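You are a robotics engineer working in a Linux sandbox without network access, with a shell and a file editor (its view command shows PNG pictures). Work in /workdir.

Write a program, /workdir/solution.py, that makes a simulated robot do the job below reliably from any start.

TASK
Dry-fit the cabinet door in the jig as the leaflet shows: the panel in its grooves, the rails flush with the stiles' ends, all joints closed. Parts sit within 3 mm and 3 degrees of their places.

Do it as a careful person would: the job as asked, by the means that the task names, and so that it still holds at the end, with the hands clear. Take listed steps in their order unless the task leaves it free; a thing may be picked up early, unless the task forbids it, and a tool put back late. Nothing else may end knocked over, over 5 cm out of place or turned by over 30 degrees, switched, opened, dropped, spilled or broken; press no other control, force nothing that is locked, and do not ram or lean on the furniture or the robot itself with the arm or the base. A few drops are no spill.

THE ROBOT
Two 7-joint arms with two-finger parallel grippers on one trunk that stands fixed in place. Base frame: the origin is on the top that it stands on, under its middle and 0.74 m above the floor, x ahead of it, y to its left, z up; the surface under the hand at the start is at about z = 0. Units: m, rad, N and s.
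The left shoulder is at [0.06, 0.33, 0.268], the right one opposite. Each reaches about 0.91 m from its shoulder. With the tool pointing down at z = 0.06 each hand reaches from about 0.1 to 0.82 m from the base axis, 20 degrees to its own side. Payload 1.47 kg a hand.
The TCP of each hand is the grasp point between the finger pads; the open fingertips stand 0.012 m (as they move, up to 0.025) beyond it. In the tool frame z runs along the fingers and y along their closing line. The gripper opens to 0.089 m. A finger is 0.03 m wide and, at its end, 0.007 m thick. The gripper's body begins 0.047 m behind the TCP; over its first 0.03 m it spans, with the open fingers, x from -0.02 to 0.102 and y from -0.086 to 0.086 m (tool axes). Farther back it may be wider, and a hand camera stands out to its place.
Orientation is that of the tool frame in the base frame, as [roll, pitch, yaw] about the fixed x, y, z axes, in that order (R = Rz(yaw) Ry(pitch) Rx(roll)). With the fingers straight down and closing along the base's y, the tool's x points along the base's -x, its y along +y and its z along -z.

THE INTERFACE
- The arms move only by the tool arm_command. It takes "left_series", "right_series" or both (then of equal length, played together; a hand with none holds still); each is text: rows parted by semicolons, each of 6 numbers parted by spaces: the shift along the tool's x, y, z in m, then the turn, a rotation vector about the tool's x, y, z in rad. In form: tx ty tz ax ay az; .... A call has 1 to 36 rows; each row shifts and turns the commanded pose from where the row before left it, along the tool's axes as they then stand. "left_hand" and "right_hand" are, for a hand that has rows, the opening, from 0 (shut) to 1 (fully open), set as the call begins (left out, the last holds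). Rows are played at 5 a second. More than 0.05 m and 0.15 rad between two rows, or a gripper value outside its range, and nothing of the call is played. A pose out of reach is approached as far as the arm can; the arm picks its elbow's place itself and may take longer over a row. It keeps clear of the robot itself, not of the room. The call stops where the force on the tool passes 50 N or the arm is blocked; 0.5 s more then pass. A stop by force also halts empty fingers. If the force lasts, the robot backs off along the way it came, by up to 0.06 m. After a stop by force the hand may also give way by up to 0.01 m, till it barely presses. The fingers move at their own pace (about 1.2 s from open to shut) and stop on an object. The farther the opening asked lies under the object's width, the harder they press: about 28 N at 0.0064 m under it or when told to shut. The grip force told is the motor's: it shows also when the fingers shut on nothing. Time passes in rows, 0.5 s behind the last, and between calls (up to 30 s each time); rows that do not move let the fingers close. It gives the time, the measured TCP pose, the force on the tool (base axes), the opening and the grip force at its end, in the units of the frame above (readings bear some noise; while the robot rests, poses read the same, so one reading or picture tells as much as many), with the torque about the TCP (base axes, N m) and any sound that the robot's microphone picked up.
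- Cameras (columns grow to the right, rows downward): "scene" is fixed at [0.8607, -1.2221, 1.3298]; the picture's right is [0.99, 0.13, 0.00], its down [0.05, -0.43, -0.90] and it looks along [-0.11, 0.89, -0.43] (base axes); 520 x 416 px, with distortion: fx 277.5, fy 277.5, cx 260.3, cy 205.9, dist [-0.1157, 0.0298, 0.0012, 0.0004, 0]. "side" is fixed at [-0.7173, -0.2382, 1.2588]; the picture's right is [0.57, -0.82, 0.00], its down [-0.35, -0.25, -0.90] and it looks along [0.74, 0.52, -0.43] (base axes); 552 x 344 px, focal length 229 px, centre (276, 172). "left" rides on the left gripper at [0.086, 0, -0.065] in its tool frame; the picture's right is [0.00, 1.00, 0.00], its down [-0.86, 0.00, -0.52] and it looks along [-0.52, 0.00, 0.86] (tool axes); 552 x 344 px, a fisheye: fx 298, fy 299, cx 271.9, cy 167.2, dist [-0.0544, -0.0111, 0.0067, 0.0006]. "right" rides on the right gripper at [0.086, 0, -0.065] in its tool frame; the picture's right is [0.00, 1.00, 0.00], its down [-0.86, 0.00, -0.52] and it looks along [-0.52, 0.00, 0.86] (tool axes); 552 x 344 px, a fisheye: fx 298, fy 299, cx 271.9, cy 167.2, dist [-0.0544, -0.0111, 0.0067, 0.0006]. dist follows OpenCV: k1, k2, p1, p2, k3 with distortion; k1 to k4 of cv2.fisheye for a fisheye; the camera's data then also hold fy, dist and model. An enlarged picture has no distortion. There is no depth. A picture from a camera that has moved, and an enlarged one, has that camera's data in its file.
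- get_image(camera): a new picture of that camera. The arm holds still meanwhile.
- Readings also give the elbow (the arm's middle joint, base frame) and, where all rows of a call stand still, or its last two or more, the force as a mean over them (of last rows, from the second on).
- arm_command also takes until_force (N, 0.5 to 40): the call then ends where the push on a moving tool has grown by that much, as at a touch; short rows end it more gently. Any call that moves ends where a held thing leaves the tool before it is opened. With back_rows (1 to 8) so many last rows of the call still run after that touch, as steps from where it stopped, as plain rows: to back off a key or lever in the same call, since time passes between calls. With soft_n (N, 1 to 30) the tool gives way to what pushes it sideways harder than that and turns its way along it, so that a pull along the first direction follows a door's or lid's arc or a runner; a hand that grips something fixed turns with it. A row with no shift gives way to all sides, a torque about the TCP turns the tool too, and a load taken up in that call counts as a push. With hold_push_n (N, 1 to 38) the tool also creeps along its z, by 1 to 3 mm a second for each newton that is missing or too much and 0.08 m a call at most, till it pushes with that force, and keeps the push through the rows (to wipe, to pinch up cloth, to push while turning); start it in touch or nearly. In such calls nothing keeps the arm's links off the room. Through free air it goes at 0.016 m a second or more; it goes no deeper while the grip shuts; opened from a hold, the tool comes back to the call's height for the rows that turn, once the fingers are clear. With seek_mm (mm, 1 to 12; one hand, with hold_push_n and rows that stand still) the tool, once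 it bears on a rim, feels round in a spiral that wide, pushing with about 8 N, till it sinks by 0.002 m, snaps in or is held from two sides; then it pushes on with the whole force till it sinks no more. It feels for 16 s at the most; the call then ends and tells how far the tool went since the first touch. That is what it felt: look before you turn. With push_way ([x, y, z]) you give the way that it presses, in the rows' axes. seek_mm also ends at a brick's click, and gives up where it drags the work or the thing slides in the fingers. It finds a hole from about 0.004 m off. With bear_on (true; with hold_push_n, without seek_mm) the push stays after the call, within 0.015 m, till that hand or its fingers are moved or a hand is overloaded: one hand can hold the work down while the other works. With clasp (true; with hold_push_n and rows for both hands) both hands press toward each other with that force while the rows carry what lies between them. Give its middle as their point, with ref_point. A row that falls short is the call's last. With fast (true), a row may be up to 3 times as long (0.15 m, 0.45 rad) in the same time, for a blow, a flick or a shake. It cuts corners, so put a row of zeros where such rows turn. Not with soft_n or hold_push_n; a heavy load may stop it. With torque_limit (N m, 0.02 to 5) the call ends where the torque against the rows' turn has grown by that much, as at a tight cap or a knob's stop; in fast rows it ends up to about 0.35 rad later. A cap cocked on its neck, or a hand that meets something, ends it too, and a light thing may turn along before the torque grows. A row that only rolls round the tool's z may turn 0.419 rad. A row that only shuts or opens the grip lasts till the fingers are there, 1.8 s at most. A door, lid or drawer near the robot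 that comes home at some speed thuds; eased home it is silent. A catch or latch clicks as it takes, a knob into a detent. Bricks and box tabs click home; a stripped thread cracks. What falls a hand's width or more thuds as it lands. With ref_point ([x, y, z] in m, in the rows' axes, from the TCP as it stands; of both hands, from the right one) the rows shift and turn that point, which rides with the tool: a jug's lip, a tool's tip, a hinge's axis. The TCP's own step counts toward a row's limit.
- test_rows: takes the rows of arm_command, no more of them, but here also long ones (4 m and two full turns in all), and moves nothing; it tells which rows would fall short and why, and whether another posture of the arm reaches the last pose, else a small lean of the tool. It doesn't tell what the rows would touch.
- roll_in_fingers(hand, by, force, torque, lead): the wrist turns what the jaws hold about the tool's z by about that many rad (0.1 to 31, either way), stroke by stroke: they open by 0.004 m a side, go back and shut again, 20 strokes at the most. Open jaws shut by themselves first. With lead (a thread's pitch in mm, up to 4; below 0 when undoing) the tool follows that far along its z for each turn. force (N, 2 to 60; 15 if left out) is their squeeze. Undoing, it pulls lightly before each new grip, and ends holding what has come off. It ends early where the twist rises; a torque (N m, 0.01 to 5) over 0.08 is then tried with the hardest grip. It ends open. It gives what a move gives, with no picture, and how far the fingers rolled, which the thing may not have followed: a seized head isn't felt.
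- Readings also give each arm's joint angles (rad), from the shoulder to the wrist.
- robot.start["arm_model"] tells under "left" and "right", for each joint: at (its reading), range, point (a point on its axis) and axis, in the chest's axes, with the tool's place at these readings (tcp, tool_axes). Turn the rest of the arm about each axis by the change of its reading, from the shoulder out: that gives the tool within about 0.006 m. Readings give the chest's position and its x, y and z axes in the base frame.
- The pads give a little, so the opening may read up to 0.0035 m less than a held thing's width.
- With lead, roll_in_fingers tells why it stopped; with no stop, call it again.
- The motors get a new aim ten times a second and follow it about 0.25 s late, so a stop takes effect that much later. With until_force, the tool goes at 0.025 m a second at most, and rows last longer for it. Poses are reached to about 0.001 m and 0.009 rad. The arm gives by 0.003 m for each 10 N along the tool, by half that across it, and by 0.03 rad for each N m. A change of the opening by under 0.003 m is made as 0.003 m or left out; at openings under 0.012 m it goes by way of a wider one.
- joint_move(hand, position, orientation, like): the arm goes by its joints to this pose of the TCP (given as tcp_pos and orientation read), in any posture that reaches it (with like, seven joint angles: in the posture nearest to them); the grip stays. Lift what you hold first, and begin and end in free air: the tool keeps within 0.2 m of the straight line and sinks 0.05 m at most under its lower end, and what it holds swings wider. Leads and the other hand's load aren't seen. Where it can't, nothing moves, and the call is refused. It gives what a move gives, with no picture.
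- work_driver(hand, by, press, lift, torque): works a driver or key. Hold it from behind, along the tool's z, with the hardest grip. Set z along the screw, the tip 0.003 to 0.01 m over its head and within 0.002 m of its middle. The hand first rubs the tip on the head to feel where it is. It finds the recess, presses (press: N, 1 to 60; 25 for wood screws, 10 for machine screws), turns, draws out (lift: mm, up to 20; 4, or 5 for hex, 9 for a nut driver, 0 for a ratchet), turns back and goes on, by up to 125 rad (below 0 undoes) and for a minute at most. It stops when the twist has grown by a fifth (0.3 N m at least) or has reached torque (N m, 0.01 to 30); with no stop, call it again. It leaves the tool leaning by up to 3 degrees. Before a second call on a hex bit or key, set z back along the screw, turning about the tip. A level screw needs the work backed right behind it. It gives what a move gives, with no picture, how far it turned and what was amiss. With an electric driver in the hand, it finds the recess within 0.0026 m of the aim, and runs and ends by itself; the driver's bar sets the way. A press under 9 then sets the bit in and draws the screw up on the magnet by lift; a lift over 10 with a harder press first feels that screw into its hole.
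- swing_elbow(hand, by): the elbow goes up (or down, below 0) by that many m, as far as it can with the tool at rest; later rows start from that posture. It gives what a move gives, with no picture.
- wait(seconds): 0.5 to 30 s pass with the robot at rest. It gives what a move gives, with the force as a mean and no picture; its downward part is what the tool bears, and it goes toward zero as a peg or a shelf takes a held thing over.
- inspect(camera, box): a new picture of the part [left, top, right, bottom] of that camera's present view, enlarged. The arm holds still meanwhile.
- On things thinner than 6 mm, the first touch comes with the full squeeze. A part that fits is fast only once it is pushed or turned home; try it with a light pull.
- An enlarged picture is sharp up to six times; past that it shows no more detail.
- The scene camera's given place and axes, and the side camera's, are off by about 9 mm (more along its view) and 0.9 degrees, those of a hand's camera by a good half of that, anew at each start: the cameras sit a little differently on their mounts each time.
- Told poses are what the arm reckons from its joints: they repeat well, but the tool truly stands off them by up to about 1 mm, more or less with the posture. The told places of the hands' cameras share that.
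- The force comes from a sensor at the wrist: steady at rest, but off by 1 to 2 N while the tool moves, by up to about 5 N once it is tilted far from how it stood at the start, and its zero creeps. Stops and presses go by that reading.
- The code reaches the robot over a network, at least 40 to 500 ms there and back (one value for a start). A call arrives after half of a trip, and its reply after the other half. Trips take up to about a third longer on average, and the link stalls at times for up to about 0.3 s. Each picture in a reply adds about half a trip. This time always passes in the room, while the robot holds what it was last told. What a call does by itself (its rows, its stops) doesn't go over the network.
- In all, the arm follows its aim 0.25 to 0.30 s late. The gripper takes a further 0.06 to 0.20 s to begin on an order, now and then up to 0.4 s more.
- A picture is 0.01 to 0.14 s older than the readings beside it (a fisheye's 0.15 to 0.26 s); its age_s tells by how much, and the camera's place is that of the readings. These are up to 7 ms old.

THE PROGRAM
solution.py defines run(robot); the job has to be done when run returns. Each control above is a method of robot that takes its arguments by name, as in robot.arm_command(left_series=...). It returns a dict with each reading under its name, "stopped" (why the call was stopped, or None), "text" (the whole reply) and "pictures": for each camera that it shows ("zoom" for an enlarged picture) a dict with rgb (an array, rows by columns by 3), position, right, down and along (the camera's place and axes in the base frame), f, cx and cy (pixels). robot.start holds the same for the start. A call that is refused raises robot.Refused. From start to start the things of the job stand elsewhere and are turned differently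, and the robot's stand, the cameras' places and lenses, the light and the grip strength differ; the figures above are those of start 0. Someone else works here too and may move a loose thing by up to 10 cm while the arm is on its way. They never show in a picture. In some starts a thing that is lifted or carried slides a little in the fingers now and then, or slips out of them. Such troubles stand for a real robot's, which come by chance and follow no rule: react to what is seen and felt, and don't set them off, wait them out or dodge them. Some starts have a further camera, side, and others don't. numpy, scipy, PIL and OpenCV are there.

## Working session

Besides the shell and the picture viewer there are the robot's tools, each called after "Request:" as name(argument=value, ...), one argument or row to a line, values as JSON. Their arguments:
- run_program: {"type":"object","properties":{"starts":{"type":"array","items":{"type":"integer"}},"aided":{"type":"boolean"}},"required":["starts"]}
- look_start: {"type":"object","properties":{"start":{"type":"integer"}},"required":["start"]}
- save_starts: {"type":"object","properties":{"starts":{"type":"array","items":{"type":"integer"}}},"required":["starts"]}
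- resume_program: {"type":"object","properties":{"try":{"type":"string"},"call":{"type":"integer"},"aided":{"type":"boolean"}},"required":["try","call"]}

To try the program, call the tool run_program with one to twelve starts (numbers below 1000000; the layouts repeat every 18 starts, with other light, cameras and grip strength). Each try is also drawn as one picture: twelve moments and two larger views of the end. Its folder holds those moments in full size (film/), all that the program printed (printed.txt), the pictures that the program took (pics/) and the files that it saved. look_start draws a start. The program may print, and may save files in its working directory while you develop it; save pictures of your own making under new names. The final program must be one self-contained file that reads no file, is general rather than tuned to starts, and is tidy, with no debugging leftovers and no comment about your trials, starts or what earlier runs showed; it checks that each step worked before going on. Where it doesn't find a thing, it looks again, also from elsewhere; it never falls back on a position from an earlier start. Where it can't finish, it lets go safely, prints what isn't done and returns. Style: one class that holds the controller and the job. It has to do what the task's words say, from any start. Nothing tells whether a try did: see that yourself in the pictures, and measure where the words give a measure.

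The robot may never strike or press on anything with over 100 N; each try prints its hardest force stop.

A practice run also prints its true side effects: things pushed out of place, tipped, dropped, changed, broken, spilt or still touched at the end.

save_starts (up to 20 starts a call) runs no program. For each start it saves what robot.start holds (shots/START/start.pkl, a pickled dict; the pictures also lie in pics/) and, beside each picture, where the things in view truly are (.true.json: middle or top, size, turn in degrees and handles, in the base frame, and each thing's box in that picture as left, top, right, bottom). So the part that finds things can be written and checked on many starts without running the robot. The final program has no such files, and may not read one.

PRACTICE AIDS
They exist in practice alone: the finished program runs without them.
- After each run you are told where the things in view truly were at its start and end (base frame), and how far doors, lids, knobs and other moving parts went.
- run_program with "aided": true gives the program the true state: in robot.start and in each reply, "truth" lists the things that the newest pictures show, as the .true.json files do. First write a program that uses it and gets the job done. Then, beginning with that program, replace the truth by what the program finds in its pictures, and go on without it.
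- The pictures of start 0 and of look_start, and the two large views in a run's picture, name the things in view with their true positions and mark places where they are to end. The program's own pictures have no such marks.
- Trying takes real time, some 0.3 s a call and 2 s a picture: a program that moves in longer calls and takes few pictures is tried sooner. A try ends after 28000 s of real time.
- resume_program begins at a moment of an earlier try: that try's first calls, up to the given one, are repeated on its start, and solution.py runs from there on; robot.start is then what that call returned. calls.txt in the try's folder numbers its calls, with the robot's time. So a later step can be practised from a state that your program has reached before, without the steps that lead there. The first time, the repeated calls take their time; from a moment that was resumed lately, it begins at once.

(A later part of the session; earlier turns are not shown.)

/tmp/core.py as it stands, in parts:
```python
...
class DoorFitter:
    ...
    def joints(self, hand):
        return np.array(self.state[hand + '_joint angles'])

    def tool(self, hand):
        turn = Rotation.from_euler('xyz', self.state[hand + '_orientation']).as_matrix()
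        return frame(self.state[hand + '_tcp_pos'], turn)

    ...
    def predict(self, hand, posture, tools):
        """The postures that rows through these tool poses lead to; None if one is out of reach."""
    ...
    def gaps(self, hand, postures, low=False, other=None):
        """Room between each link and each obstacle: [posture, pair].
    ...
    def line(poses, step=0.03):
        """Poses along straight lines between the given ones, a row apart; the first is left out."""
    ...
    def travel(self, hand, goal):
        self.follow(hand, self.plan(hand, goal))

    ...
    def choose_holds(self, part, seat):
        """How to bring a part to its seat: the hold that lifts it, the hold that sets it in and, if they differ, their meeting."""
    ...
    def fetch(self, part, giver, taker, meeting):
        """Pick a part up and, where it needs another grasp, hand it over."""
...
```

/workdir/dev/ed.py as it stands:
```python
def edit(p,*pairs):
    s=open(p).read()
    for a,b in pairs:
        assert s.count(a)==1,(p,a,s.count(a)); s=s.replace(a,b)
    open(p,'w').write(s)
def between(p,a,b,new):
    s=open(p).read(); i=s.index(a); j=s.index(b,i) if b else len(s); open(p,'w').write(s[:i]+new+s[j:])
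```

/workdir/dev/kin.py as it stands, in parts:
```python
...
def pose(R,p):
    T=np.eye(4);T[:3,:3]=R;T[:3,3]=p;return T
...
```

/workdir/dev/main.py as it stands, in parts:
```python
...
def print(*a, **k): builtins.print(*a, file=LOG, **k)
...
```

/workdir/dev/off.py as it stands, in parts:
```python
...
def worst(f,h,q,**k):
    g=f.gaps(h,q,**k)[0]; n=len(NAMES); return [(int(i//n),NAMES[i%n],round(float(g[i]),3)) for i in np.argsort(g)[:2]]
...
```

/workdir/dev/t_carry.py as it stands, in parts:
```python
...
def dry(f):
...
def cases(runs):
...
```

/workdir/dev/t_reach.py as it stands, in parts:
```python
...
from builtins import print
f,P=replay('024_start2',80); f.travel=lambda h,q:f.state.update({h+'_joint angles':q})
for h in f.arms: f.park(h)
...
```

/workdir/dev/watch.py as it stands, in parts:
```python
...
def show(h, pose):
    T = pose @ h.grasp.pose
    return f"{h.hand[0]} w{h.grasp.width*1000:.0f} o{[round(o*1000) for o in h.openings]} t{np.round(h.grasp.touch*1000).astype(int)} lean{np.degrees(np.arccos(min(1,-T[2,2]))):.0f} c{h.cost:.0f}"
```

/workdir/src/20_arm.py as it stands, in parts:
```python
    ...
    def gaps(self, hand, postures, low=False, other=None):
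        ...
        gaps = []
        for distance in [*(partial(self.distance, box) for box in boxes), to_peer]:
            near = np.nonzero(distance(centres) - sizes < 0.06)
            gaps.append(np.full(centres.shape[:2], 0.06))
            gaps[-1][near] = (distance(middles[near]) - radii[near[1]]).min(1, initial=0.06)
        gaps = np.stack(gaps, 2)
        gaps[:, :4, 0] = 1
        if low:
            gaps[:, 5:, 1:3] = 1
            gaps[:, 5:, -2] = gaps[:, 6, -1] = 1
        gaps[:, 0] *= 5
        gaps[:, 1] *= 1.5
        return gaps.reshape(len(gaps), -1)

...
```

```bash
cd /workdir && cat > /tmp/t1.py <<'E'
from t_carry import *
for r,i,f,part,seat in cases(['024_start2','024_start1','024_start5']):
    if (r[4:],i) not in (('start2',53),('start1',56),('start1',66),('start5',56)): continue
    k=dry(f)
    def has_room(hand,poses,f=f):
        P=f.predict(hand,f.joints(hand),f.line([f.tool(hand),*poses]))
        if P is None: print('  unreachable'); return False
        g=f.gaps(hand,P,low=True).min(1); print('  ',hand,np.round(g,3),worst(f,hand,P[g.argmin()],low=True),P[0])
        return g.min()>.006
    f.has_room=has_room
    g,h,m=f.choose_holds(part,seat); print(r,i,show(g,part.pose),part.pose[:3,3],g.postures[0],m)
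    try: f.fetch(part,g,h,m)
    except Exception as e: print(repr(e))
E
timeout 500 dev/py /tmp/t1.py; cat dev/fake.py
```

```text
024_start2 53 l w57 o[83] t[ 0  1 -5] lean1 c4 [0.4499 0.3948 0.051 ] [ 1.467   0.9733 -1.9307  2.2961  0.9047  1.4038 -0.5402] (array([ 0.6056,  0.553 ,  0.016 ,  1.7848,  1.7428,  1.0607, -1.7898]), array([-0.4481,  0.4837, -0.0842,  1.7781,  0.9763,  1.9127, -0.347 ]))
   left [0.06 0.06 0.06 0.06 0.06 0.06 0.06] [(2, 'rod', 0.06), (2, 'head', 0.06)] [ 1.4726  0.9617 -1.9304  2.2974  0.8967  1.3947 -0.5341]
   right [0.036 0.04  0.045 0.045 0.025 0.005] [(5, 'peer', 0.005), (0, 'leaflet', 0.057)] [-0.4534  0.4835 -0.0778  1.7784  0.9746  1.9108 -0.3459]
RuntimeError('something is in the way to the rail')
024_start1 56 l w57 o[83] t[ 0 -1 -5] lean0 c4 [0.473  0.5713 0.0504] [ 0.8267  0.353  -1.4678  2.0574  0.4068  1.0758 -0.7611] (array([ 0.4088,  0.3855,  0.0203,  1.9814,  1.5142,  1.1582, -2.6776]), array([-0.1746,  0.2927, -0.1033,  1.9757,  1.0624,  1.6963, -1.0288]))
   left [0.05  0.06  0.06  0.06  0.06  0.041] [(0, 'leaflet', 0.041), (2, 'head', 0.06)] [ 0.6662  0.1561 -1.2411  2.0702  0.1783  1.0207 -0.5912]
   right [ 0.06   0.06   0.06   0.057  0.027 -0.003] [(5, 'peer', -0.003), (2, 'rod', 0.06)] [-0.2616  0.2908 -0.0064  1.9779  1.0459  1.676  -1.0192]
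RuntimeError('something is in the way to the rail')
024_start1 66 l w57 o[83] t[0 1 5] lean0 c4 [0.4731 0.5711 0.0503] [ 0.8264  0.3528 -1.4666  2.0567  0.4045  1.0765 -0.759 ] (array([ 0.4049,  0.395 ,  0.0194,  1.9715,  1.5074,  1.175 , -2.6401]), array([-0.176 ,  0.3102, -0.1017,  1.9569,  1.06  ,  1.7103, -0.9922]))
   left [0.06  0.06  0.06  0.06  0.06  0.055] [(0, 'leaflet', 0.055), (2, 'head', 0.06)] [ 0.8276  0.3577 -1.4695  2.0562  0.4098  1.0783 -0.763 ]
   right [ 0.06   0.06   0.057  0.037  0.017 -0.003] [(5, 'peer', -0.003), (2, 'rod', 0.06)] [-0.2642  0.3082 -0.0027  1.9593  1.042   1.6885 -0.9819]
RuntimeError('something is in the way to the rail')
024_start5 56 l w19 o[45] t[  0   0 -23] lean0 c3 [0.6109 0.4489 0.0481] [ 0.3901  0.3988 -0.7275  1.6345  0.2806  1.2134  0.9116] (array([ 0.6129,  0.8188, -0.2305,  1.3926,  1.68  ,  1.7063, -0.1002]), array([-0.5535, -0.054 , -0.2004,  2.6329,  1.3493,  1.696 , -0.4984]))
   left [0.06 0.06 0.06 0.06 0.06 0.06 0.06] [(2, 'rod', 0.06), (2, 'head', 0.06)] [ 0.4246  0.4118 -0.7729  1.6333  0.3037  1.2186  0.8967]
   right [0.06  0.06  0.06  0.045 0.025 0.005] [(5, 'peer', 0.005), (2, 'rod', 0.06)] [-0.2426 -0.061  -0.509   2.6338  1.342   1.6788 -0.495 ]
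RuntimeError('something is in the way to the rail')
import numpy as np, pickle, time, sys
from scipy.spatial.transform import Rotation
class Fake:
    def __init__(s,n,S,drift=0.03):
        s.start=pickle.load(open(f'/workdir/shots/{n}/start.pkl','rb')); s.st=dict(s.start); s.S=S; s.rng=np.random.default_rng(n); s.drift=drift; s.trace=[]; s.calls=0; s.swings=0
    def put(s,h,q):
        T=s.f.forward(h,q)[0][0]; s.st=dict(s.st); s.st.update({h+'_joint angles':q,h+'_tcp_pos':T[:3,3],h+'_orientation':Rotation.from_matrix(T[:3,:3]).as_euler('xyz'),'stopped':None}); s.trace.append(q); return s.st
    def arm_command(s,**k):
        h='left' if 'left_series' in k else 'right'; q=np.array(s.st[h+'_joint angles']); T=s.f.tool(h); s.calls+=1; b=s.rng.normal(0,s.drift,7)
        for r in k[h+'_series'].split(';'):
            r=np.array(r.split(),float); T=T@s.S.frame(r[:3],r[3:]); q1=s.f.reach(h,q[None],T,4)[0]; q=s.f.reach(h,q1+b*np.linalg.norm(q1-q),T,3)[0][0]; s.put(h,q)
        return s.st
    def swing_elbow(s,hand,by):
        q=np.array(s.st[hand+'_joint angles']); T=s.f.forward(hand,q)[0][0]; z=s.f.elbow_height(hand,q)[0]+by; s.swings+=1
        for i in range(100):
            w,r,_=s.f.swivel(hand,q[None])
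            if (z-s.f.elbow_height(hand,q)[0])*by<=0 or abs(r[0])<.003: break
            q=s.f.reach(hand,q+w*np.sign(r*by)*.05,T,3)[0][0]; s.put(hand,q)
        return s.st
    def wait(s,seconds): return s.st
    def inspect(s,camera,box): s.boxes=getattr(s,'boxes',[])+[(box,s.st[camera+'_joint angles'])]; return {'text':'','pictures':{'zoom':{}}}
    Refused=Exception
```

```bash
cd /workdir && python3 - <<'E'
import sys; sys.path.insert(0,'dev')
from ed import *
edit('src/20_arm.py',("""            gaps[:, 5:, 1:3] = 1
            gaps[:, 5:, -2] = gaps[:, 6, -1] = 1
""","""            gaps[:, 5:, 1:3] = gaps[:, 5:, -2:] = 1
"""))
E
(timeout 570 dev/py dev/t_carry.py 024_start2 024_start5 024_start7 024_start1 > /tmp/a.txt 2>&1 &
timeout 570 dev/py dev/t_carry.py 024_start0 024_start14 024_start4 024_start3 > /tmp/b.txt 2>&1; wait); cat /tmp/a.txt /tmp/b.txt
```

```text
start2 27 stile r w19 o[45, 45] t[ 0  0 10] lean8 c3 - calls 4 rows 52 len 0.37 [ 0.5 -0.2] [0.52 0.02 0.2 ] 4s
start2 38 rail r w19 o[45, 45] t[ -1   0 -15] lean30 c8 - calls 5 rows 80 len 0.52 [0.35 0.04] [0.41 0.41 0.22] 6s
start2 53 rail l w57 o[83] t[ 0  1 -5] lean1 c4 r calls 30 rows 181 len 0.98 [ 0.45 -0.2 ] [0.59 0.39 0.26] 23s
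start2 70 panel l w6 o[32, 32] t[-22   0 -28] lean16 c8 - calls 18 rows 162 len 0.56 [0.42 0.02] [0.5  0.41 0.27] 6s
024_start5 28 FAIL RuntimeError('the right arm does not get through')
start5 41 rail l w19 o[45, 45] t[  0   0 -17] lean0 c5 - calls 12 rows 169 len 0.47 [0.53 0.06] [0.59 0.34 0.23] 5s
start5 56 rail l w19 o[45] t[  0   0 -23] lean0 c3 r calls 19 rows 128 len 1.03 [ 0.37 -0.2 ] [0.61 0.45 0.26] 20s
start7 28 stile r w19 o[45, 45] t[ 0  0 10] lean0 c3 - calls 4 rows 57 len 0.48 [ 0.48 -0.39] [ 0.49 -0.06  0.21] 4s
start7 39 rail l w19 o[45, 45] t[  3   0 -16] lean15 c4 - calls 4 rows 50 len 0.51 [ 0.39 -0.05] [0.61 0.24 0.22] 1s
start7 54 rail l w57 o[83] t[ 0 -1 12] lean3 c4 r calls 32 rows 157 len 0.67 [ 0.48 -0.07] [0.57 0.42 0.26] 26s
start7 71 panel l w6 o[32, 32] t[  0   0 -29] lean7 c7 - calls 27 rows 153 len 0.60 [ 0.46 -0.06] [0.48 0.39 0.25] 6s
start1 28 stile r w19 o[45, 45] t[ 0  0 10] lean0 c3 - calls 4 rows 50 len 0.34 [ 0.51 -0.06] [0.53 0.13 0.19] 4s
start1 39 rail l w19 o[35, 45] t[-12   0 -16] lean15 c9 - calls 14 rows 66 len 0.48 [0.38 0.13] [0.44 0.45 0.22] 5s
start1 56 rail l w57 o[83] t[ 0 -1 -5] lean0 c4 r calls 22 rows 181 len 1.08 [ 0.47 -0.09] [0.62 0.57 0.26] 21s
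start1 66 rail l w57 o[83] t[0 1 5] lean0 c4 r calls 25 rows 160 len 1.07 [ 0.47 -0.09] [0.62 0.57 0.26] 21s
start1 81 panel l w6 o[32, 32] t[  0   0 -29] lean7 c5 - calls 11 rows 68 len 0.52 [0.45 0.13] [0.53 0.49 0.24] 3s
start1 92 stile r w19 o[45, 45] t[  0   0 -10] lean0 c4 - calls 5 rows 60 len 0.47 [ 0.5 -0.2] [0.53 0.13 0.23] 2s
start0 28 stile r w19 o[27, 45] t[ 0  0 25] lean0 c25 - calls 5 rows 66 len 0.43 [ 0.47 -0.25] [0.54 0.02 0.22] 11s
start0 39 rail l w19 o[45, 45] t[  0   0 -17] lean0 c7 - calls 23 rows 196 len 0.53 [0.48 0.11] [0.58 0.44 0.25] 5s
start0 50 rail l w19 o[45, 45] t[ -3   0 -16] lean18 c8 - calls 27 rows 175 len 0.55 [0.46 0.11] [0.58 0.44 0.22] 6s
024_start0 73 FAIL RuntimeError('the right arm does not get through')
start0 90 panel l w6 o[32, 32] t[-22   0 -28] lean15 c7 - calls 19 rows 137 len 0.53 [0.43 0.02] [0.47 0.39 0.28] 7s
start0 101 stile r w19 o[45, 45] t[  0   0 -10] lean0 c3 - calls 5 rows 68 len 0.47 [ 0.47 -0.28] [0.52 0.02 0.25] 2s
start0 112 stile r w19 o[45, 45] t[  0   0 -10] lean0 c3 - calls 5 rows 64 len 0.46 [ 0.47 -0.28] [0.52 0.02 0.25] 2s
start14 24 stile r w19 o[45, 45] t[ 0  0 10] lean4 c3 - calls 5 rows 71 len 0.57 [ 0.45 -0.37] [0.52 0.03 0.21] 3s
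start14 35 rail l w19 o[45, 45] t[  0   0 -17] lean0 c10 - calls 43 rows 329 len 0.86 [0.37 0.07] [0.67 0.41 0.22] 13s
start14 52 rail l w57 o[83] t[ 0  4 24] lean11 c10 r calls 48 rows 249 len 0.58 [ 0.46 -0.05] [0.5  0.26 0.26] 25s
start14 69 panel l w6 o[32, 32] t[-22   0 -28] lean15 c7 - calls 21 rows 125 len 0.49 [0.45 0.03] [0.47 0.36 0.26] 6s
start14 82 stile r w19 o[45, 45] t[  0   0 -10] lean0 c4 - calls 5 rows 76 len 0.48 [ 0.45 -0.28] [0.52 0.03 0.25] 3s
start4 28 stile r w19 o[45, 45] t[ 0  0 10] lean0 c3 - calls 4 rows 55 len 0.38 [ 0.45 -0.17] [0.5  0.04 0.21] 4s
start4 40 stile r w19 o[45] t[-40   0 -10] lean0 c5 l calls 23 rows 172 len 0.65 [ 0.49 -0.34] [0.52 0.04 0.29] 20s
start4 53 rail l w19 o[45, 45] t[ -3   0 -24] lean15 c6 - calls 5 rows 45 len 0.42 [0.37 0.13] [0.51 0.37 0.21] 3s
start4 68 rail r w57 o[83] t[ 0  5 27] lean18 c18 l calls 26 rows 225 len 0.59 [ 0.46 -0.05] [0.5  0.27 0.27] 28s
start4 85 panel l w6 o[32, 32] t[ -4   0 -28] lean15 c7 - calls 9 rows 48 len 0.50 [0.44 0.04] [0.5  0.39 0.25] 5s
024_start4 112 FAIL RuntimeError('the right arm does not get through')
start3 28 stile r w19 o[45, 45] t[ 0  0 10] lean0 c3 - calls 4 rows 48 len 0.41 [ 0.52 -0.26] [0.53 0.01 0.19] 3s
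start3 39 rail l w19 o[45, 45] t[  3   0 -16] lean15 c5 - calls 7 rows 116 len 0.41 [0.45 0.06] [0.63 0.22 0.22] 3s
start3 91 rail l w57 o[73] t[  0  -5 -19] lean0 c13 r calls 49 rows 252 len 0.78 [ 0.35 -0.04] [0.6  0.46 0.28] 33s
start3 108 panel l w6 o[32, 32] t[ 0  0 29] lean0 c6 - calls 24 rows 137 len 0.58 [0.43 0.01] [0.53 0.44 0.26] 7s
start3 119 stile r w19 o[45, 45] t[  0   0 -10] lean0 c3 - calls 4 rows 53 len 0.47 [ 0.5  -0.32] [0.53 0.01 0.23] 2s
start3 130 stile r w19 o[45, 45] t[  0   0 -10] lean0 c3 - calls 4 rows 49 len 0.47 [ 0.5  -0.32] [0.53 0.01 0.23] 2s
```

```bash
cd /workdir && cat src/40_fit.py src/45_find.py
```

```text
    # ------------------------------------------------------------------ measuring

    def make_view(self, hand, picture):
        axes = Rotation.from_matrix(np.c_[picture['right'], picture['down'], picture['along']]).as_matrix()
        tone = cv2.GaussianBlur(np.log(picture['rgb'].astype(np.float32) + 20), (0, 0), 0.8)
        peer = self.OTHER[hand]
        middles, radii = self.body(peer, self.joints(peer))
        balls = np.unique(np.c_[middles[0, :6].reshape(-1, 3), radii[:6].ravel()], axis=0)
        fingers = Record(shape=Record(planes=self.hand(hand).shape.planes[:2]), pose=self.tool(hand))
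        return Record(arm=self.arms[hand], told=frame(picture['position'], axes), pose=np.eye(4), tone=tone,
                      focal=picture['f'], centre=np.array([picture['cx'], picture['cy']]) - 0.5,
                      hands=[fingers, self.hand(peer)], balls=balls, edges={})

    @staticmethod
    def camera(view):
        """Where the camera truly was: as told, corrected for its mount and for this one view."""
        return view.told @ view.arm.mount.pose @ view.pose

    def pixels(self, view, points):
        local = moved(inverse(self.camera(view)), points)
        return view.centre + view.focal * local[..., :2] / np.maximum(local[..., 2:], 1e-3)

    def visible(self, view, points, things):
        """Which points lie in the picture and behind neither these things nor the robot."""
        eye, pixels = self.camera(view)[:3, 3], self.pixels(view, points)
        seen = np.all((pixels > 5) & (pixels < np.array(view.tone.shape[1::-1]) - 6), 1)
        for thing in [*things, *view.hands]:
            seen[seen] = ~self.hidden(thing, eye, points[seen])
        rays, balls = points[seen] - eye, view.balls[:, :3] - eye
        along = unit(rays) @ balls.T
        hit = (length(balls) ** 2 - along ** 2 < view.balls[:, 3] ** 2) & (along > 0) & (along < length(rays)[:, None])
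        seen[seen] = ~hit.any(1)
        return seen

    def match(self, view, thing, chosen, reach):
        """For edge points of a thing: the edge's normal in the picture, and offset and strength of the nearest step.

        Reach and offset count in units of a pixel or, from close by, of the width of an eased edge.
        """
        points = moved(thing.pose, thing.shape.points[chosen])
        pixels = self.pixels(view, points)
        along = unit(self.pixels(view, points + 1e-3 * thing.shape.ways[chosen] @ thing.pose[:3, :3].T) - pixels)
        normal = along[:, ::-1] * [-1, 1]
        slack = np.hypot(0.9, 4e-4 * view.focal / length(points - self.camera(view)[:3, 3]).mean())
        reach = reach * slack
        marks = np.arange(-np.ceil(reach) - 2, np.ceil(reach) + 3)
        grid = (pixels[:, None] + marks[:, None] * normal[:, None]).astype(np.float32)
        along = along[:, None].astype(np.float32)
        profile = sum(cv2.remap(view.tone, grid + k * along, None, cv2.INTER_LINEAR, borderMode=cv2.BORDER_REPLICATE)
                      for k in (-3, -1.5, 0, 1.5, 3)) / 5
        slope = length(profile[:, 2:] - profile[:, :-2]) / 2
        before, at, after = slope[:, :-2], slope[:, 1:-1], slope[:, 2:]
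        peak = (at >= before) & (at > after) & (at > 0.012)
        offsets = marks[2:-2] + peak * 0.5 * (before - after) / np.minimum(before - 2 * at + after, -1e-9)
        strength = peak * np.minimum(at / 0.05, 1)
        best = np.arange(len(points)), (strength * np.exp(-0.5 * (offsets / (0.6 * reach)) ** 2)).argmax(1)
        return normal / slack, offsets[best] / slack, strength[best]

    def adjust(self, things, views, free, reaches, others=()):
        """Shift poses till the things' edges lie on the pictures' edges, looking less far each round.

        free lists (record, leeway of its six degrees of freedom); a record is a thing, a view or a camera mount.
        """
        leeway = np.concatenate([spread for _, spread in free]) + 1e-9
        total = np.zeros(len(leeway))
        for turn, reach in enumerate(reaches):
            if turn % 3 == 0:
                pairs = [(view, thing, self.visible(view, moved(thing.pose, thing.shape.points), [*things, *others]))
                         for view in views for thing in things]
            rows = []
            for view, thing, seen in pairs:
                if not seen.any():
                    continue
                normal, offset, weight = self.match(view, thing, seen, reach)
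                into = inverse(self.camera(view)) @ thing.pose
                own = thing.shape.points[seen]
                local = moved(into, own)
                slope = np.c_[normal, -np.sum(normal * local[:, :2], 1) / local[:, 2]] * view.focal / local[:, 2:]
                by_thing = np.c_[slope @ into[:3, :3], np.cross(own, slope @ into[:3, :3])]
                by_camera = -np.c_[slope, np.cross(local, slope)]
                blocks = [by_thing if who is thing else by_camera * (who is view or who is view.arm.mount)
                          for who, _ in free]
                rows.append(np.column_stack([*blocks, offset, weight]))
            if not rows:
                return
            rows = np.vstack(rows)
            slopes, offsets, step = rows[:, :-2], rows[:, -2], np.zeros(len(leeway))
            for width in (1, 0.5, 0.3, 0.25):
                weighted = slopes.T * rows[:, -1] ** 2 / (1 + ((offsets - slopes @ step) / (width * reach)) ** 2)
                weighted /= reach ** 2
                step = np.linalg.solve(weighted @ slopes + np.diag(leeway ** -2.0),
                                       weighted @ offsets - total / leeway ** 2)
            total += step
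            for (who, _), change in zip(free, step.reshape(-1, 6)):
                who.pose = who.pose @ frame(change[:3], change[3:])

    def support(self, thing, views, others=()):
        """The share of a thing's visible edges that the pictures bear out; short edges count for more than their length."""
        hits, counts = np.zeros(3), np.full(3, 2.0)
        for view in views:
            seen = self.visible(view, moved(thing.pose, thing.shape.points), [thing, *others])
            if seen.any():
                _, offset, strength = self.match(view, thing, seen, 3)
                hits += strength * np.exp(-0.5 * (offset / 1.2) ** 2) @ thing.shape.ways[seen] ** 2
                counts += np.sum(thing.shape.ways[seen] ** 2, 0)
        return np.average(hits / counts, weights=np.sqrt(counts - 1.9))

    @staticmethod
    def edge_map(view, blur):
        """At half size and for eight directions: how near a pixel is to an edge that runs that way."""
        if blur not in view.edges:
            gx, gy = (cv2.Sobel(view.tone, cv2.CV_32F, k, 1 - k, scale=1 / 8) for k in (1, 0))
            xx, xy, yy = (cv2.GaussianBlur((a * b).sum(2), (0, 0), 1) for a, b in ((gx, gx), (gx, gy), (gy, gy)))
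            angle, strength = np.arctan2(-2 * xy, yy - xx), np.sqrt(np.hypot(2 * xy, yy - xx))
            ridge = cv2.Canny((gx * 4000).astype(np.int16), (gy * 4000).astype(np.int16), 36, 60, L2gradient=True) > 0
            maps = []
            for k in range(8):
                aligned, nearness = ridge & (np.cos(angle - k * np.pi / 4) > 0.8), 0
                for level in (0.015, 0.04):
                    away = cv2.distanceTransform(np.uint8(~(aligned & (strength > level))), cv2.DIST_L2, 3)[::2, ::2]
                    nearness = nearness + 0.5 * np.exp(-0.5 * np.minimum(away / blur, 9) ** 2)
                maps.append(np.pad(nearness[1:-1, 1:-1], 1))
            view.edges[blur] = np.array(maps)
        return view.edges[blur]

    def on_edges(self, view, points, ways, blur):
        """How well edge points with their directions fall on the picture's edges, from 0 to 1."""
        edges, pixels = self.edge_map(view, blur), self.pixels(view, points)
        along = self.pixels(view, points + 1e-3 * ways) - pixels
        direction = np.rint(np.arctan2(along[..., 1], along[..., 0]) * 8 / np.pi).astype(int) % 8
        cell = np.clip(np.rint(pixels / 2), 0, np.array(edges.shape[:0:-1]) - 1).astype(int)
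        return edges[direction, cell[..., 1], cell[..., 0]]

    @staticmethod
    def places(xs, ys, yaws):
        """A grid of poses on the bench."""
        poses = np.tile([frame(turn=[0, 0, yaw]) for yaw in yaws], (len(xs), len(ys), 1, 1, 1))
        poses[..., 0, 3], poses[..., 1, 3] = np.reshape(xs, (-1, 1, 1)), np.reshape(ys, (-1, 1))
        return poses.reshape(-1, 4, 4)

    def search(self, thing, views, places, leeway, others=()):
        """Put a thing at the best of these places, or leave it near its own; returns how well the pictures bear it out."""
        usual, scores = Record(shape=thing.shape, pose=places.mean(0) if thing.pose is None else thing.pose), 0
        for view in views:
            seen = self.visible(view, moved(usual.pose, thing.shape.points), [*others] + [usual] * (thing.pose is not None))
            if thing.pose is None:
                seen &= ~self.hidden(Record(shape=thing.shape, pose=np.eye(4)), [0, 0, 9], thing.shape.points)
            sample = self.random.permutation(np.flatnonzero(seen))[:min(seen.sum() // 3, 50)]
            points, ways = thing.shape.points[sample], thing.shape.ways[sample]
            scores = scores + np.concatenate([
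                self.on_edges(view, moved(some, points), ways @ some[:, :3, :3].transpose(0, 2, 1), 5).sum(1)
                for some in np.array_split(places, len(places) // 2000 + 1)])
        starts, found = [] if thing.pose is None else [thing.pose], []
        for _ in range(6):
            starts.append(places[scores.argmax()])
            scores[length(moved(places - starts[-1], thing.shape.corners[:8])).max(1) < 0.01] = 0
        for thing.pose in starts:
            self.adjust([thing], views, [(thing, leeway)], (8, 6, 4, 3, 2, 2), others)
            found.append((self.support(thing, views, others), thing.pose))
        quality, thing.pose = max(found, key=lambda entry: entry[0] + 0.03 * (entry is found[0]))
        return quality

    def find_steel_plate(self, views):
        """The place where two dark grey strips flank a wooden base."""
        grid = np.stack(np.meshgrid(np.arange(0, 1, 0.005), np.arange(-0.6, 0.6, 0.005), 0.008, indexing='ij'), -1)
        steel = 0
        for view in views:
            usual = np.median(view.tone, (0, 1))
            grey = view.tone[..., 0] - view.tone[..., 2] < usual[0] - usual[2] - 0.22
            dark = view.tone[..., 1] < usual[1] - 0.2
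            layers = np.dstack([grey & dark, grey]).astype(np.float32)
            steel = steel + cv2.remap(layers, self.pixels(view, grid[:, :, 0]).astype(np.float32), None, cv2.INTER_LINEAR)
        steel = cv2.GaussianBlur(steel, (0, 0), 1)
        places = self.places(np.arange(0.33, 0.68, 0.008), np.arange(-0.25, 0.3, 0.008), np.arange(0, np.pi, 0.05))
        scores = 0
        for y, layer, sign in ((0.06, 0, 1), (-0.06, 0, 1), (0, 1, -1), (0.09, 0, -0.5), (-0.09, 0, -0.5)):
            cell = np.rint(moved(places, np.linspace([-0.135, y, 0], [0.135, y, 0], 10)) / 0.005).astype(int)
            scores = scores + sign * steel[cell[..., 0], cell[..., 1] + 120, layer].sum(1)
        return places[scores.argmax()]

    # ------------------------------------------------------------------ finding the parts

    def things(self, *but):
        """Everything known to stand on the bench."""
        things = [self.jig, self.leaflet, *self.boards.values(), *self.loose, *self.fitted]
        return [thing for thing in things if thing.pose is not None and not any(thing is other for other in but)]

    def sight_lines(self, view):
        """The straight edges of a picture: their ends in pixels, and the rays through these."""
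        grey = np.uint8(np.clip(150 + 130 * (view.tone[..., 1] - np.median(view.tone[..., 1])), 0, 255))
        ends = cv2.createLineSegmentDetector(quant=1.0).detect(grey)[0].reshape(-1, 2, 2)
        camera, ends = self.camera(view), ends[np.argsort(-length(ends[:, 1] - ends[:, 0]))]
        rays = np.dstack([(ends - view.centre) / view.focal, np.ones((len(ends), 2))]) @ camera[:3, :3].T
        off_leaflet = ~self.hidden(self.leaflet, camera[:3, 3], camera[:3, 3] + rays.mean(1))
        return ends[off_leaflet][:260], rays[off_leaflet][:260]

    def edges_in_space(self, views):
        """Straight edges over the bench that two pictures agree on, best first: [edge, end, 3]."""
        found = []
        for (a, (_, rays)), (b, (ends, far)) in itertools.permutations([(v, self.sight_lines(v)) for v in views], 2):
            eye, planes = self.camera(a)[:3, 3], unit(np.cross(far[:, 0], far[:, 1]))
            ranges = planes @ (self.camera(b)[:3, 3] - eye) / (rays @ planes.T + 1e-12)
            heights = eye[2] + ranges * rays[..., 2:]
            crossing = np.abs(unit(np.cross(rays[:, 0], rays[:, 1])) @ planes.T) < 0.985
            i, j = np.nonzero(crossing & np.all((heights > -0.003) & (heights < 0.17), 1))
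            edges, span = eye + ranges[i, :, j, None] * rays[i], ends[j, 1:] - ends[j, :1]
            low, high = np.sort(np.sum((self.pixels(b, edges) - ends[j, :1]) * span, 2) / length(span) ** 2).T
            shared = (np.minimum(high, 1) - np.maximum(low, 0)) / (np.maximum(high, 1) - np.minimum(low, 0))
            found.append(np.c_[edges.reshape(-1, 6), shared][shared > 0.4])
        found = np.vstack(found)
        edges = found[:, :6].reshape(-1, 2, 3)
        points, ways = np.linspace(edges[:, 0], edges[:, 1], 7)[1:-1], unit(edges[:, 1] - edges[:, 0])
        scores = found[:, 6] + sum(np.minimum(2 * self.on_edges(view, points, ways, 2), 1).mean(0) ** 2 for view in views)
        return edges[np.argsort(-scores)[:3000]]

    @staticmethod
    def corners(edges):
        """Where two edges meet at a right angle: the corner, its three directions and how far both edges reach."""
        middles, ways, spans = edges.mean(1), unit(edges[:, 1] - edges[:, 0]), length(edges[:, 1] - edges[:, 0])
        i, j = np.nonzero((np.abs(ways @ ways.T) < 0.12) & (spans[:, None] > spans) & (cdist(middles, middles) < 0.2))
        apart = middles[j] - middles[i]
        first, second = -np.sum(apart * ways[i], 1), np.sum(apart * ways[j], 1)
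        u, v = ways[i] * np.sign(first)[:, None], ways[j] * np.sign(second)[:, None]
        w = unit(np.cross(u, v))
        middle, half = np.abs(np.c_[first, second]), np.c_[spans[i], spans[j]] / 2
        meet = (np.abs(np.sum(apart * w, 1)) < 0.003) & np.all((middle - half > -0.004) & (middle - half < 0.03), 1)
        return (middles[i] - middle[:, :1] * u)[meet], np.stack([u, np.cross(w, u), w], 2)[meet], (middle + half)[meet]

    @staticmethod
    def level_corners(edges):
        """The same for both ends of each level edge, taken for the top edge of a part that stands or lies."""
        edges = edges[np.abs(unit(edges[:, 1] - edges[:, 0])[:, 2]) < 0.2]
        edges = np.r_[edges, edges[:, ::-1]]
        spans, u = length(edges[:, 1] - edges[:, 0]), unit(edges[:, 1] - edges[:, 0])
        w = unit(np.cross(u, [0, 0, -1]))
        return edges[:, 0], np.stack([u, np.cross(w, u), w], 2), np.c_[spans, spans * np.nan]

    def guesses(self, kind, edges, views):
        """Poses that put a part's corner on one of the edges' corners, the likeliest distinct ones."""
        origins, ways, spans = map(np.concatenate, zip(self.corners(edges), self.level_corners(edges)))
        poses = []
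        for order, side in itertools.product(itertools.permutations(range(3)), (1, -1)):
            size = kind.size[list(order)]
            fits = ~np.any((spans > size[:2] + 0.005) | (spans < 0.3 * size[:2]), 1)
            some = np.tile(np.eye(4), (fits.sum(), 1, 1))
            some[:, :3, order] = ways[fits]
            some[:, :3, 1] *= np.linalg.det(some)[:, None]
            some[:, :3, 3] = origins[fits] + ways[fits] @ (size * [1, 1, side] / 2)
            poses.append(some)
        poses = np.concatenate(poses)
        poses = poses[poses[:, 2, 3] - np.abs(poses[:, 2, :3]) @ kind.size / 2 > -0.006]
        cells = np.c_[poses[:, :3, 3] / 0.003, np.abs(poses[:, :3, :3]).reshape(-1, 9) / 0.08].round()
        poses = poses[np.unique(cells, axis=0, return_index=True)[1]]
        signs = np.array([np.roll([along, a, b], axis) for axis in range(3) for a in (1, -1) for b in (1, -1)
                          for along in ((-0.75, -0.25, 0.25, 0.75) if axis != 1 else (0,))])
        points, faces = moved(poses, signs * kind.size / 2), np.trunc(signs)
        along = (faces == 0) @ poses[:, :3, :3].transpose(0, 2, 1)
        scores = 0
        for view in views:
            eyes = moved(inverse(poses), self.camera(view)[None, :3, 3])
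            seen = np.any(eyes * faces > kind.size / 2, 2)
            scores = scores + (seen * self.on_edges(view, points, along, 2)).sum(1) / seen.sum(1)
        chosen = []
        while len(chosen) < 8 and scores.max(initial=0) > 0:
            chosen.append(poses[scores.argmax()])
            scores[np.abs(moved(inverse(chosen[-1]), points) / (kind.size / 2 + 0.005)).max((1, 2)) < 1] = 0
        return chosen

    def redness(self, part, views, others):
        """The share of a part's visible bulk that is redder than the bench, as the door's wood is."""
        points, votes = moved(part.pose, part.shape.filling), [np.zeros(1)]
        for view in views:
            column, row = np.rint(self.pixels(view, points[self.visible(view, points, others)])).astype(int).T
            red = cv2.blur(view.tone[..., 0] - view.tone[..., 1], (5, 5))
            votes.append(np.clip((red[row, column] - np.median(red[::8, ::8])) / 0.04, 0, 1))
        return np.concatenate(votes).mean()

    def settle(self, part, views, starts, reaches):
        """Fit a loose part from each of these poses and keep the best fit. The views give a little, as the arm does."""
        fits, others = [], self.things(part)
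        for part.pose in starts:
            self.adjust([part], views, [(part, self.LOOSE)] + [(view, self.IN_VIEW / 4) for view in views], reaches, others)
            fits.append((self.support(part, views, others), part.pose))
            for view in views:
                view.pose = np.eye(4)
        part.quality, part.pose = max(fits, key=lambda fit: fit[0])
        part.quality *= 0.4 + 0.6 * self.redness(part, views, others)

    def room_between(self, shape, poses, things):
        """The least gap between a shape, at any of these poses, and the things; negative where they overlap."""
        least, poses = 0.05, np.reshape(poses, (-1, 4, 4))
        for thing in things:
            into = inverse(thing.pose) @ poses
            for solid, points in ((thing.shape, moved(into, shape.points)), (shape, moved(inverse(into), thing.shape.points))):
                near = np.all((points > solid.low - 0.02) & (points < solid.high + 0.02), -1)
                least = self.depth(solid, points[near]).min(initial=least)
        return least

    def find_parts(self, views, wanted):
        """Add to the loose parts those of the wanted kinds that the pictures show."""
        edges = self.edges_in_space(views)
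        for kind in wanted:
            for thing in self.things():
                edges = edges[self.depth(thing.shape, moved(inverse(thing.pose), edges)).max(1) > 0.0025]
            guesses = self.guesses(kind, edges[:900], views) + [seat.pose for seat in self.seats if seat.kind is kind]
            parts = [Record(kind=kind, shape=kind.shape, pose=pose) for pose in guesses
                     if self.room_between(kind.shape, pose, self.things()) > -0.005]
            for part in parts:
                self.settle(part, views, part.pose @ kind.confused[:2], (5, 4, 3, 3, 2, 2))
            print('   find', kind.name, sorted([round(float(p.quality), 2) for p in parts])[::-1][:3])  #D
            parts = [part for part in parts if part.quality > 0.5]
            self.loose += sorted(parts, key=lambda part: -part.quality)[:1]

    def find_board(self, hand, views):
        board, side = self.boards[hand], np.arange(0.1, 0.58, 0.007) * (1 if hand == 'left' else -1)
        if board.pose is not None:
            self.adjust([board], views, [(board, self.ON_BENCH)], (8, 6, 4, 3, 2, 2), self.things(board))
        if board.pose is None or self.support(board, views, self.things(board)) < 0.4:
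            board.pose, places = None, self.places(np.arange(0.38, 0.62, 0.007), side, np.arange(0, np.pi, 0.06))
            if self.search(board, views, places, self.ON_BENCH, self.things()) < 0.3:
                board.pose = None

    def survey(self, middle):
        """Look over a piece of the bench from four sides; forget what is no longer there and note what is."""
        hand, side = ('left', 1) if middle[1] > 0.1 else ('right', -1)
        self.park(self.OTHER[hand])
        views = self.views_of(hand, [*middle, 0.03], half_angle=0.55, offsets=[
            (0.03, 0.21 * side, 0.4), (0.22, 0, 0.4), (0.01, -0.22 * side, 0.4), (-0.13, -0.04 * side, 0.44)])
        self.loose = [part for part in self.loose if length(part.pose[:2, 3] - middle) > 0.2]
        if abs(middle[1]) > 0.2:
            self.find_board(hand, views)
        wanted = [self.stile, self.stile, self.panel, self.rail, self.rail]
        for part in self.loose + self.fitted:
            del wanted[[kind is part.kind for kind in wanted].index(True)]
        self.find_parts(views, wanted)

    def find_missing_parts(self):
        """Look for parts that are not accounted for: where one was last seen, then all over the bench."""
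        places = [(0.49, 0.37), (0.5, -0.25), (0.5, 0.05), (0.36, 0.3), (0.36, -0.3), (0.56, 0.46), (0.56, -0.4), (0.36, 0)]
        if self.last_seen is not None:
            places.insert(0, np.clip(self.last_seen, (0.36, -0.4), (0.56, 0.46)))
            places.sort(key=lambda place: length(place - self.last_seen))
        for place in places:
            if len(self.loose + self.fitted) < len(self.seats):
                self.survey(place)

    def examine(self, part):
        """Take a close look at a loose part from three sides, above all for where its groove is."""
        hand, middle = 'left' if part.pose[1, 3] > 0.05 else 'right', part.pose[:3, 3]
        self.park(self.OTHER[hand])
        views = self.views_of(hand, middle, [(0, -0.19, 0.29), (0.17, 0, 0.3), (0, 0.19, 0.29)],
                              half_angle=0.18 + length(part.kind.size))
        before = part.pose  #D
        self.settle(part, views, part.pose @ part.kind.confused, (12, 8, 6, 4, 3, 2, 2))
        print('   examine', part.kind.name, round(part.quality, 2), mm(inverse(before) @ part.pose))  #D
        if part.quality < 0.45:
            self.forget(part)
            raise RuntimeError(f'the {part.kind.name} is no longer where it was')

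    def forget(self, part):
        self.loose, self.last_seen = [other for other in self.loose if other is not part], part.pose[:2, 3]
```

```bash
cd /workdir && cat > /tmp/t1.py <<'E'
from t_carry import *
import traceback
for r,i,f,part,seat in cases(['024_start5','024_start0','024_start4']):
    if (r[4:],i) not in (('start5',28),('start0',73),('start4',112)): continue
    k=dry(f)
    fol=f.follow
    def follow(hand,path):
        g=f.gaps(hand,path).min(1); print('  follow',hand,len(path),np.round(g[:6],3),round(g.min(),3),g.argmin(),worst(f,hand,path[g.argmin()]),[x.name for x in traceback.extract_stack()[-4:-1]])
        try: return fol(hand,path)
        except RuntimeError: print(path[::max(1,len(path)//8)], f.joints(hand)); raise
    f.follow=follow
    g,h,m=f.choose_holds(part,seat); print(r,i,show(g,part.pose),part.pose[:3,3],g.postures[0],m)
    try: f.fetch(part,g,h,m); f.travel(h.hand,h.postures[-1])
    except Exception as e: print(repr(e))
E
timeout 500 dev/py /tmp/t1.py
```

```text
024_start5 28 r w57 o[83] t[40  5  0] lean1 c10 [ 0.4349 -0.2054  0.0092] [ 0.3253 -0.3215 -0.003   2.5218  0.0155  0.9427  0.079 ] (array([-0.0236,  0.6582,  0.0039,  1.2878,  0.4493,  2.1499, -0.3891]), array([ 0.8743,  0.2597, -0.4475,  1.9124,  1.3568,  1.1011, -2.6073]))
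  follow right 31 [0.06 0.06 0.06 0.06 0.06 0.06] 0.038 30 [(6, 'loose', 0.038), (2, 'rod', 0.06)] ['take2', 'take', 'travel']
  follow right 41 [0.029 0.039 0.044 0.049 0.05  0.051] 0.002 40 [(6, 'loose', 0.002), (2, 'rod', 0.06)] ['<module>', 'fetch', 'travel']
[[ 0.3699 -0.328  -0.0459  2.5147 -0.0015  0.9558  0.0931]
 [ 0.3588 -0.2654  0.0712  2.3668 -0.1749  1.1138  0.2742]
 [ 0.3635 -0.1386  0.1028  2.1793 -0.2289  1.312   0.2608]
 [ 0.3468 -0.014   0.0819  1.9831 -0.1757  1.489   0.1349]
 [ 0.3104  0.1112  0.053   1.7904 -0.0861  1.6514  0.0196]
 [ 0.2444  0.2356  0.027   1.6114  0.0352  1.8006 -0.1107]
 [ 0.1348  0.3579  0.0176  1.4708  0.183   1.926  -0.3602]
 [ 0.0154  0.4965  0.0194  1.3631  0.3564  2.0527 -0.4981]
 [-0.0236  0.6582  0.0039  1.2878  0.4493  2.1499 -0.3891]] [ 0.0704  0.4663 -0.0162  1.3805  0.3231  2.0223 -0.4838]
RuntimeError('the right arm does not get through')
024_start0 73 r w57 o[73] t[0 4 3] lean15 c10 [0.3255 0.3524 0.0097] [ 0.9066  0.8499  0.45    1.0869 -0.2527  1.0308 -0.3628] (array([ 1.6319,  0.5759, -0.7843,  1.7879,  1.7472,  0.3454, -1.5127]), array([-0.3131,  0.5394, -0.0329,  1.2866,  0.6363,  2.0054,  2.3567]))
  follow left 60 [0.046 0.05  0.054 0.055 0.055 0.055] 0.046 0 [(2, 'stud', 0.046), (2, 'rod', 0.06)] ['fetch', 'park', 'travel']
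  follow right 46 [0.06 0.06 0.06 0.06 0.06 0.06] -0.017 45 [(3, 'peer', -0.017), (4, 'peer', -0.004)] ['take2', 'take', 'travel']
[[-0.276  -0.237  -0.019   2.026  -0.003   1.351  -2.236 ]
 [-0.1983 -0.0729  0.0527  1.9305 -0.0058  1.3183 -2.0601]
 [-0.076   0.058   0.1458  1.8072 -0.0495  1.2741 -1.8034]
 [ 0.0641  0.1851  0.2227  1.6853 -0.1029  1.2325 -1.5426]
 [ 0.2162  0.3131  0.2807  1.5665 -0.1567  1.1946 -1.2888]
 [ 0.375   0.4442  0.3218  1.4507 -0.2006  1.1578 -1.0493]
 [ 0.5418  0.5619  0.3619  1.3146 -0.2277  1.1124 -0.8152]
 [ 0.6588  0.719   0.3702  1.2151 -0.2359  1.069  -0.6066]
 [ 0.7496  0.8521  0.3667  1.0549 -0.2344  1.0077 -0.4114]
 [ 0.9066  0.8499  0.45    1.0869 -0.2527  1.0308 -0.3628]] [ 0.7406  0.8003  0.3406  1.0994 -0.2211  1.0235 -0.4622]
RuntimeError('the right arm does not get through')
024_start4 112 r w57 o[73] t[-60   5   0] lean0 c13 [ 0.5079 -0.1597  0.0089] [ 0.3057  0.2079 -0.0014  1.7817  0.0085  1.1519  0.452 ] (array([ 0.9161,  0.4772,  0.0423,  1.8019, -1.1774,  0.122 , -0.9412]), array([ 0.4148,  0.4116, -1.0093,  1.6248,  0.8705,  1.9527,  1.9124]))
  follow left 20 [0.06 0.06 0.06 0.06 0.06 0.06] 0.06 0 [(2, 'rod', 0.06), (2, 'head', 0.06)] ['fetch', 'park', 'travel']
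  follow right 30 [0.06  0.056 0.057 0.059 0.059 0.06 ] 0.056 1 [(6, 'door', 0.056), (2, 'rod', 0.06)] ['take2', 'take', 'travel']
  follow right 36 [0.028 0.035 0.037 0.038 0.04  0.041] 0.003 35 [(4, 'peer', 0.003), (6, 'loose', 0.017)] ['<module>', 'fetch', 'travel']
[[ 0.3121  0.2503 -0.0082  1.8675  0.0111  1.0237  0.4495]
 [ 0.4049  0.2202  0.0613  1.7506 -0.1657  1.0899  0.1972]
 [ 0.5214  0.2295  0.1507  1.7197 -0.372   1.0842 -0.0965]
 [ 0.5555  0.2486  0.2421  1.7112 -0.3934  1.025  -0.5463]
 [ 0.5891  0.2281  0.2821  1.8097 -0.5018  0.7807 -0.6946]
 [ 0.5721  0.2287  0.302   1.9117 -0.5519  0.4555 -0.823 ]
 [ 0.6011  0.2943  0.2619  1.938  -0.7013  0.1697 -0.8289]
 [ 0.69    0.3775  0.1683  1.8941 -0.8882  0.0318 -0.8352]
 [ 0.8047  0.4495  0.0615  1.8353 -1.0788  0.0044 -0.8815]] [ 0.7277  0.4345  0.1228  1.8521 -0.9967 -0.0475 -0.8231]
RuntimeError('the right arm does not get through')
```

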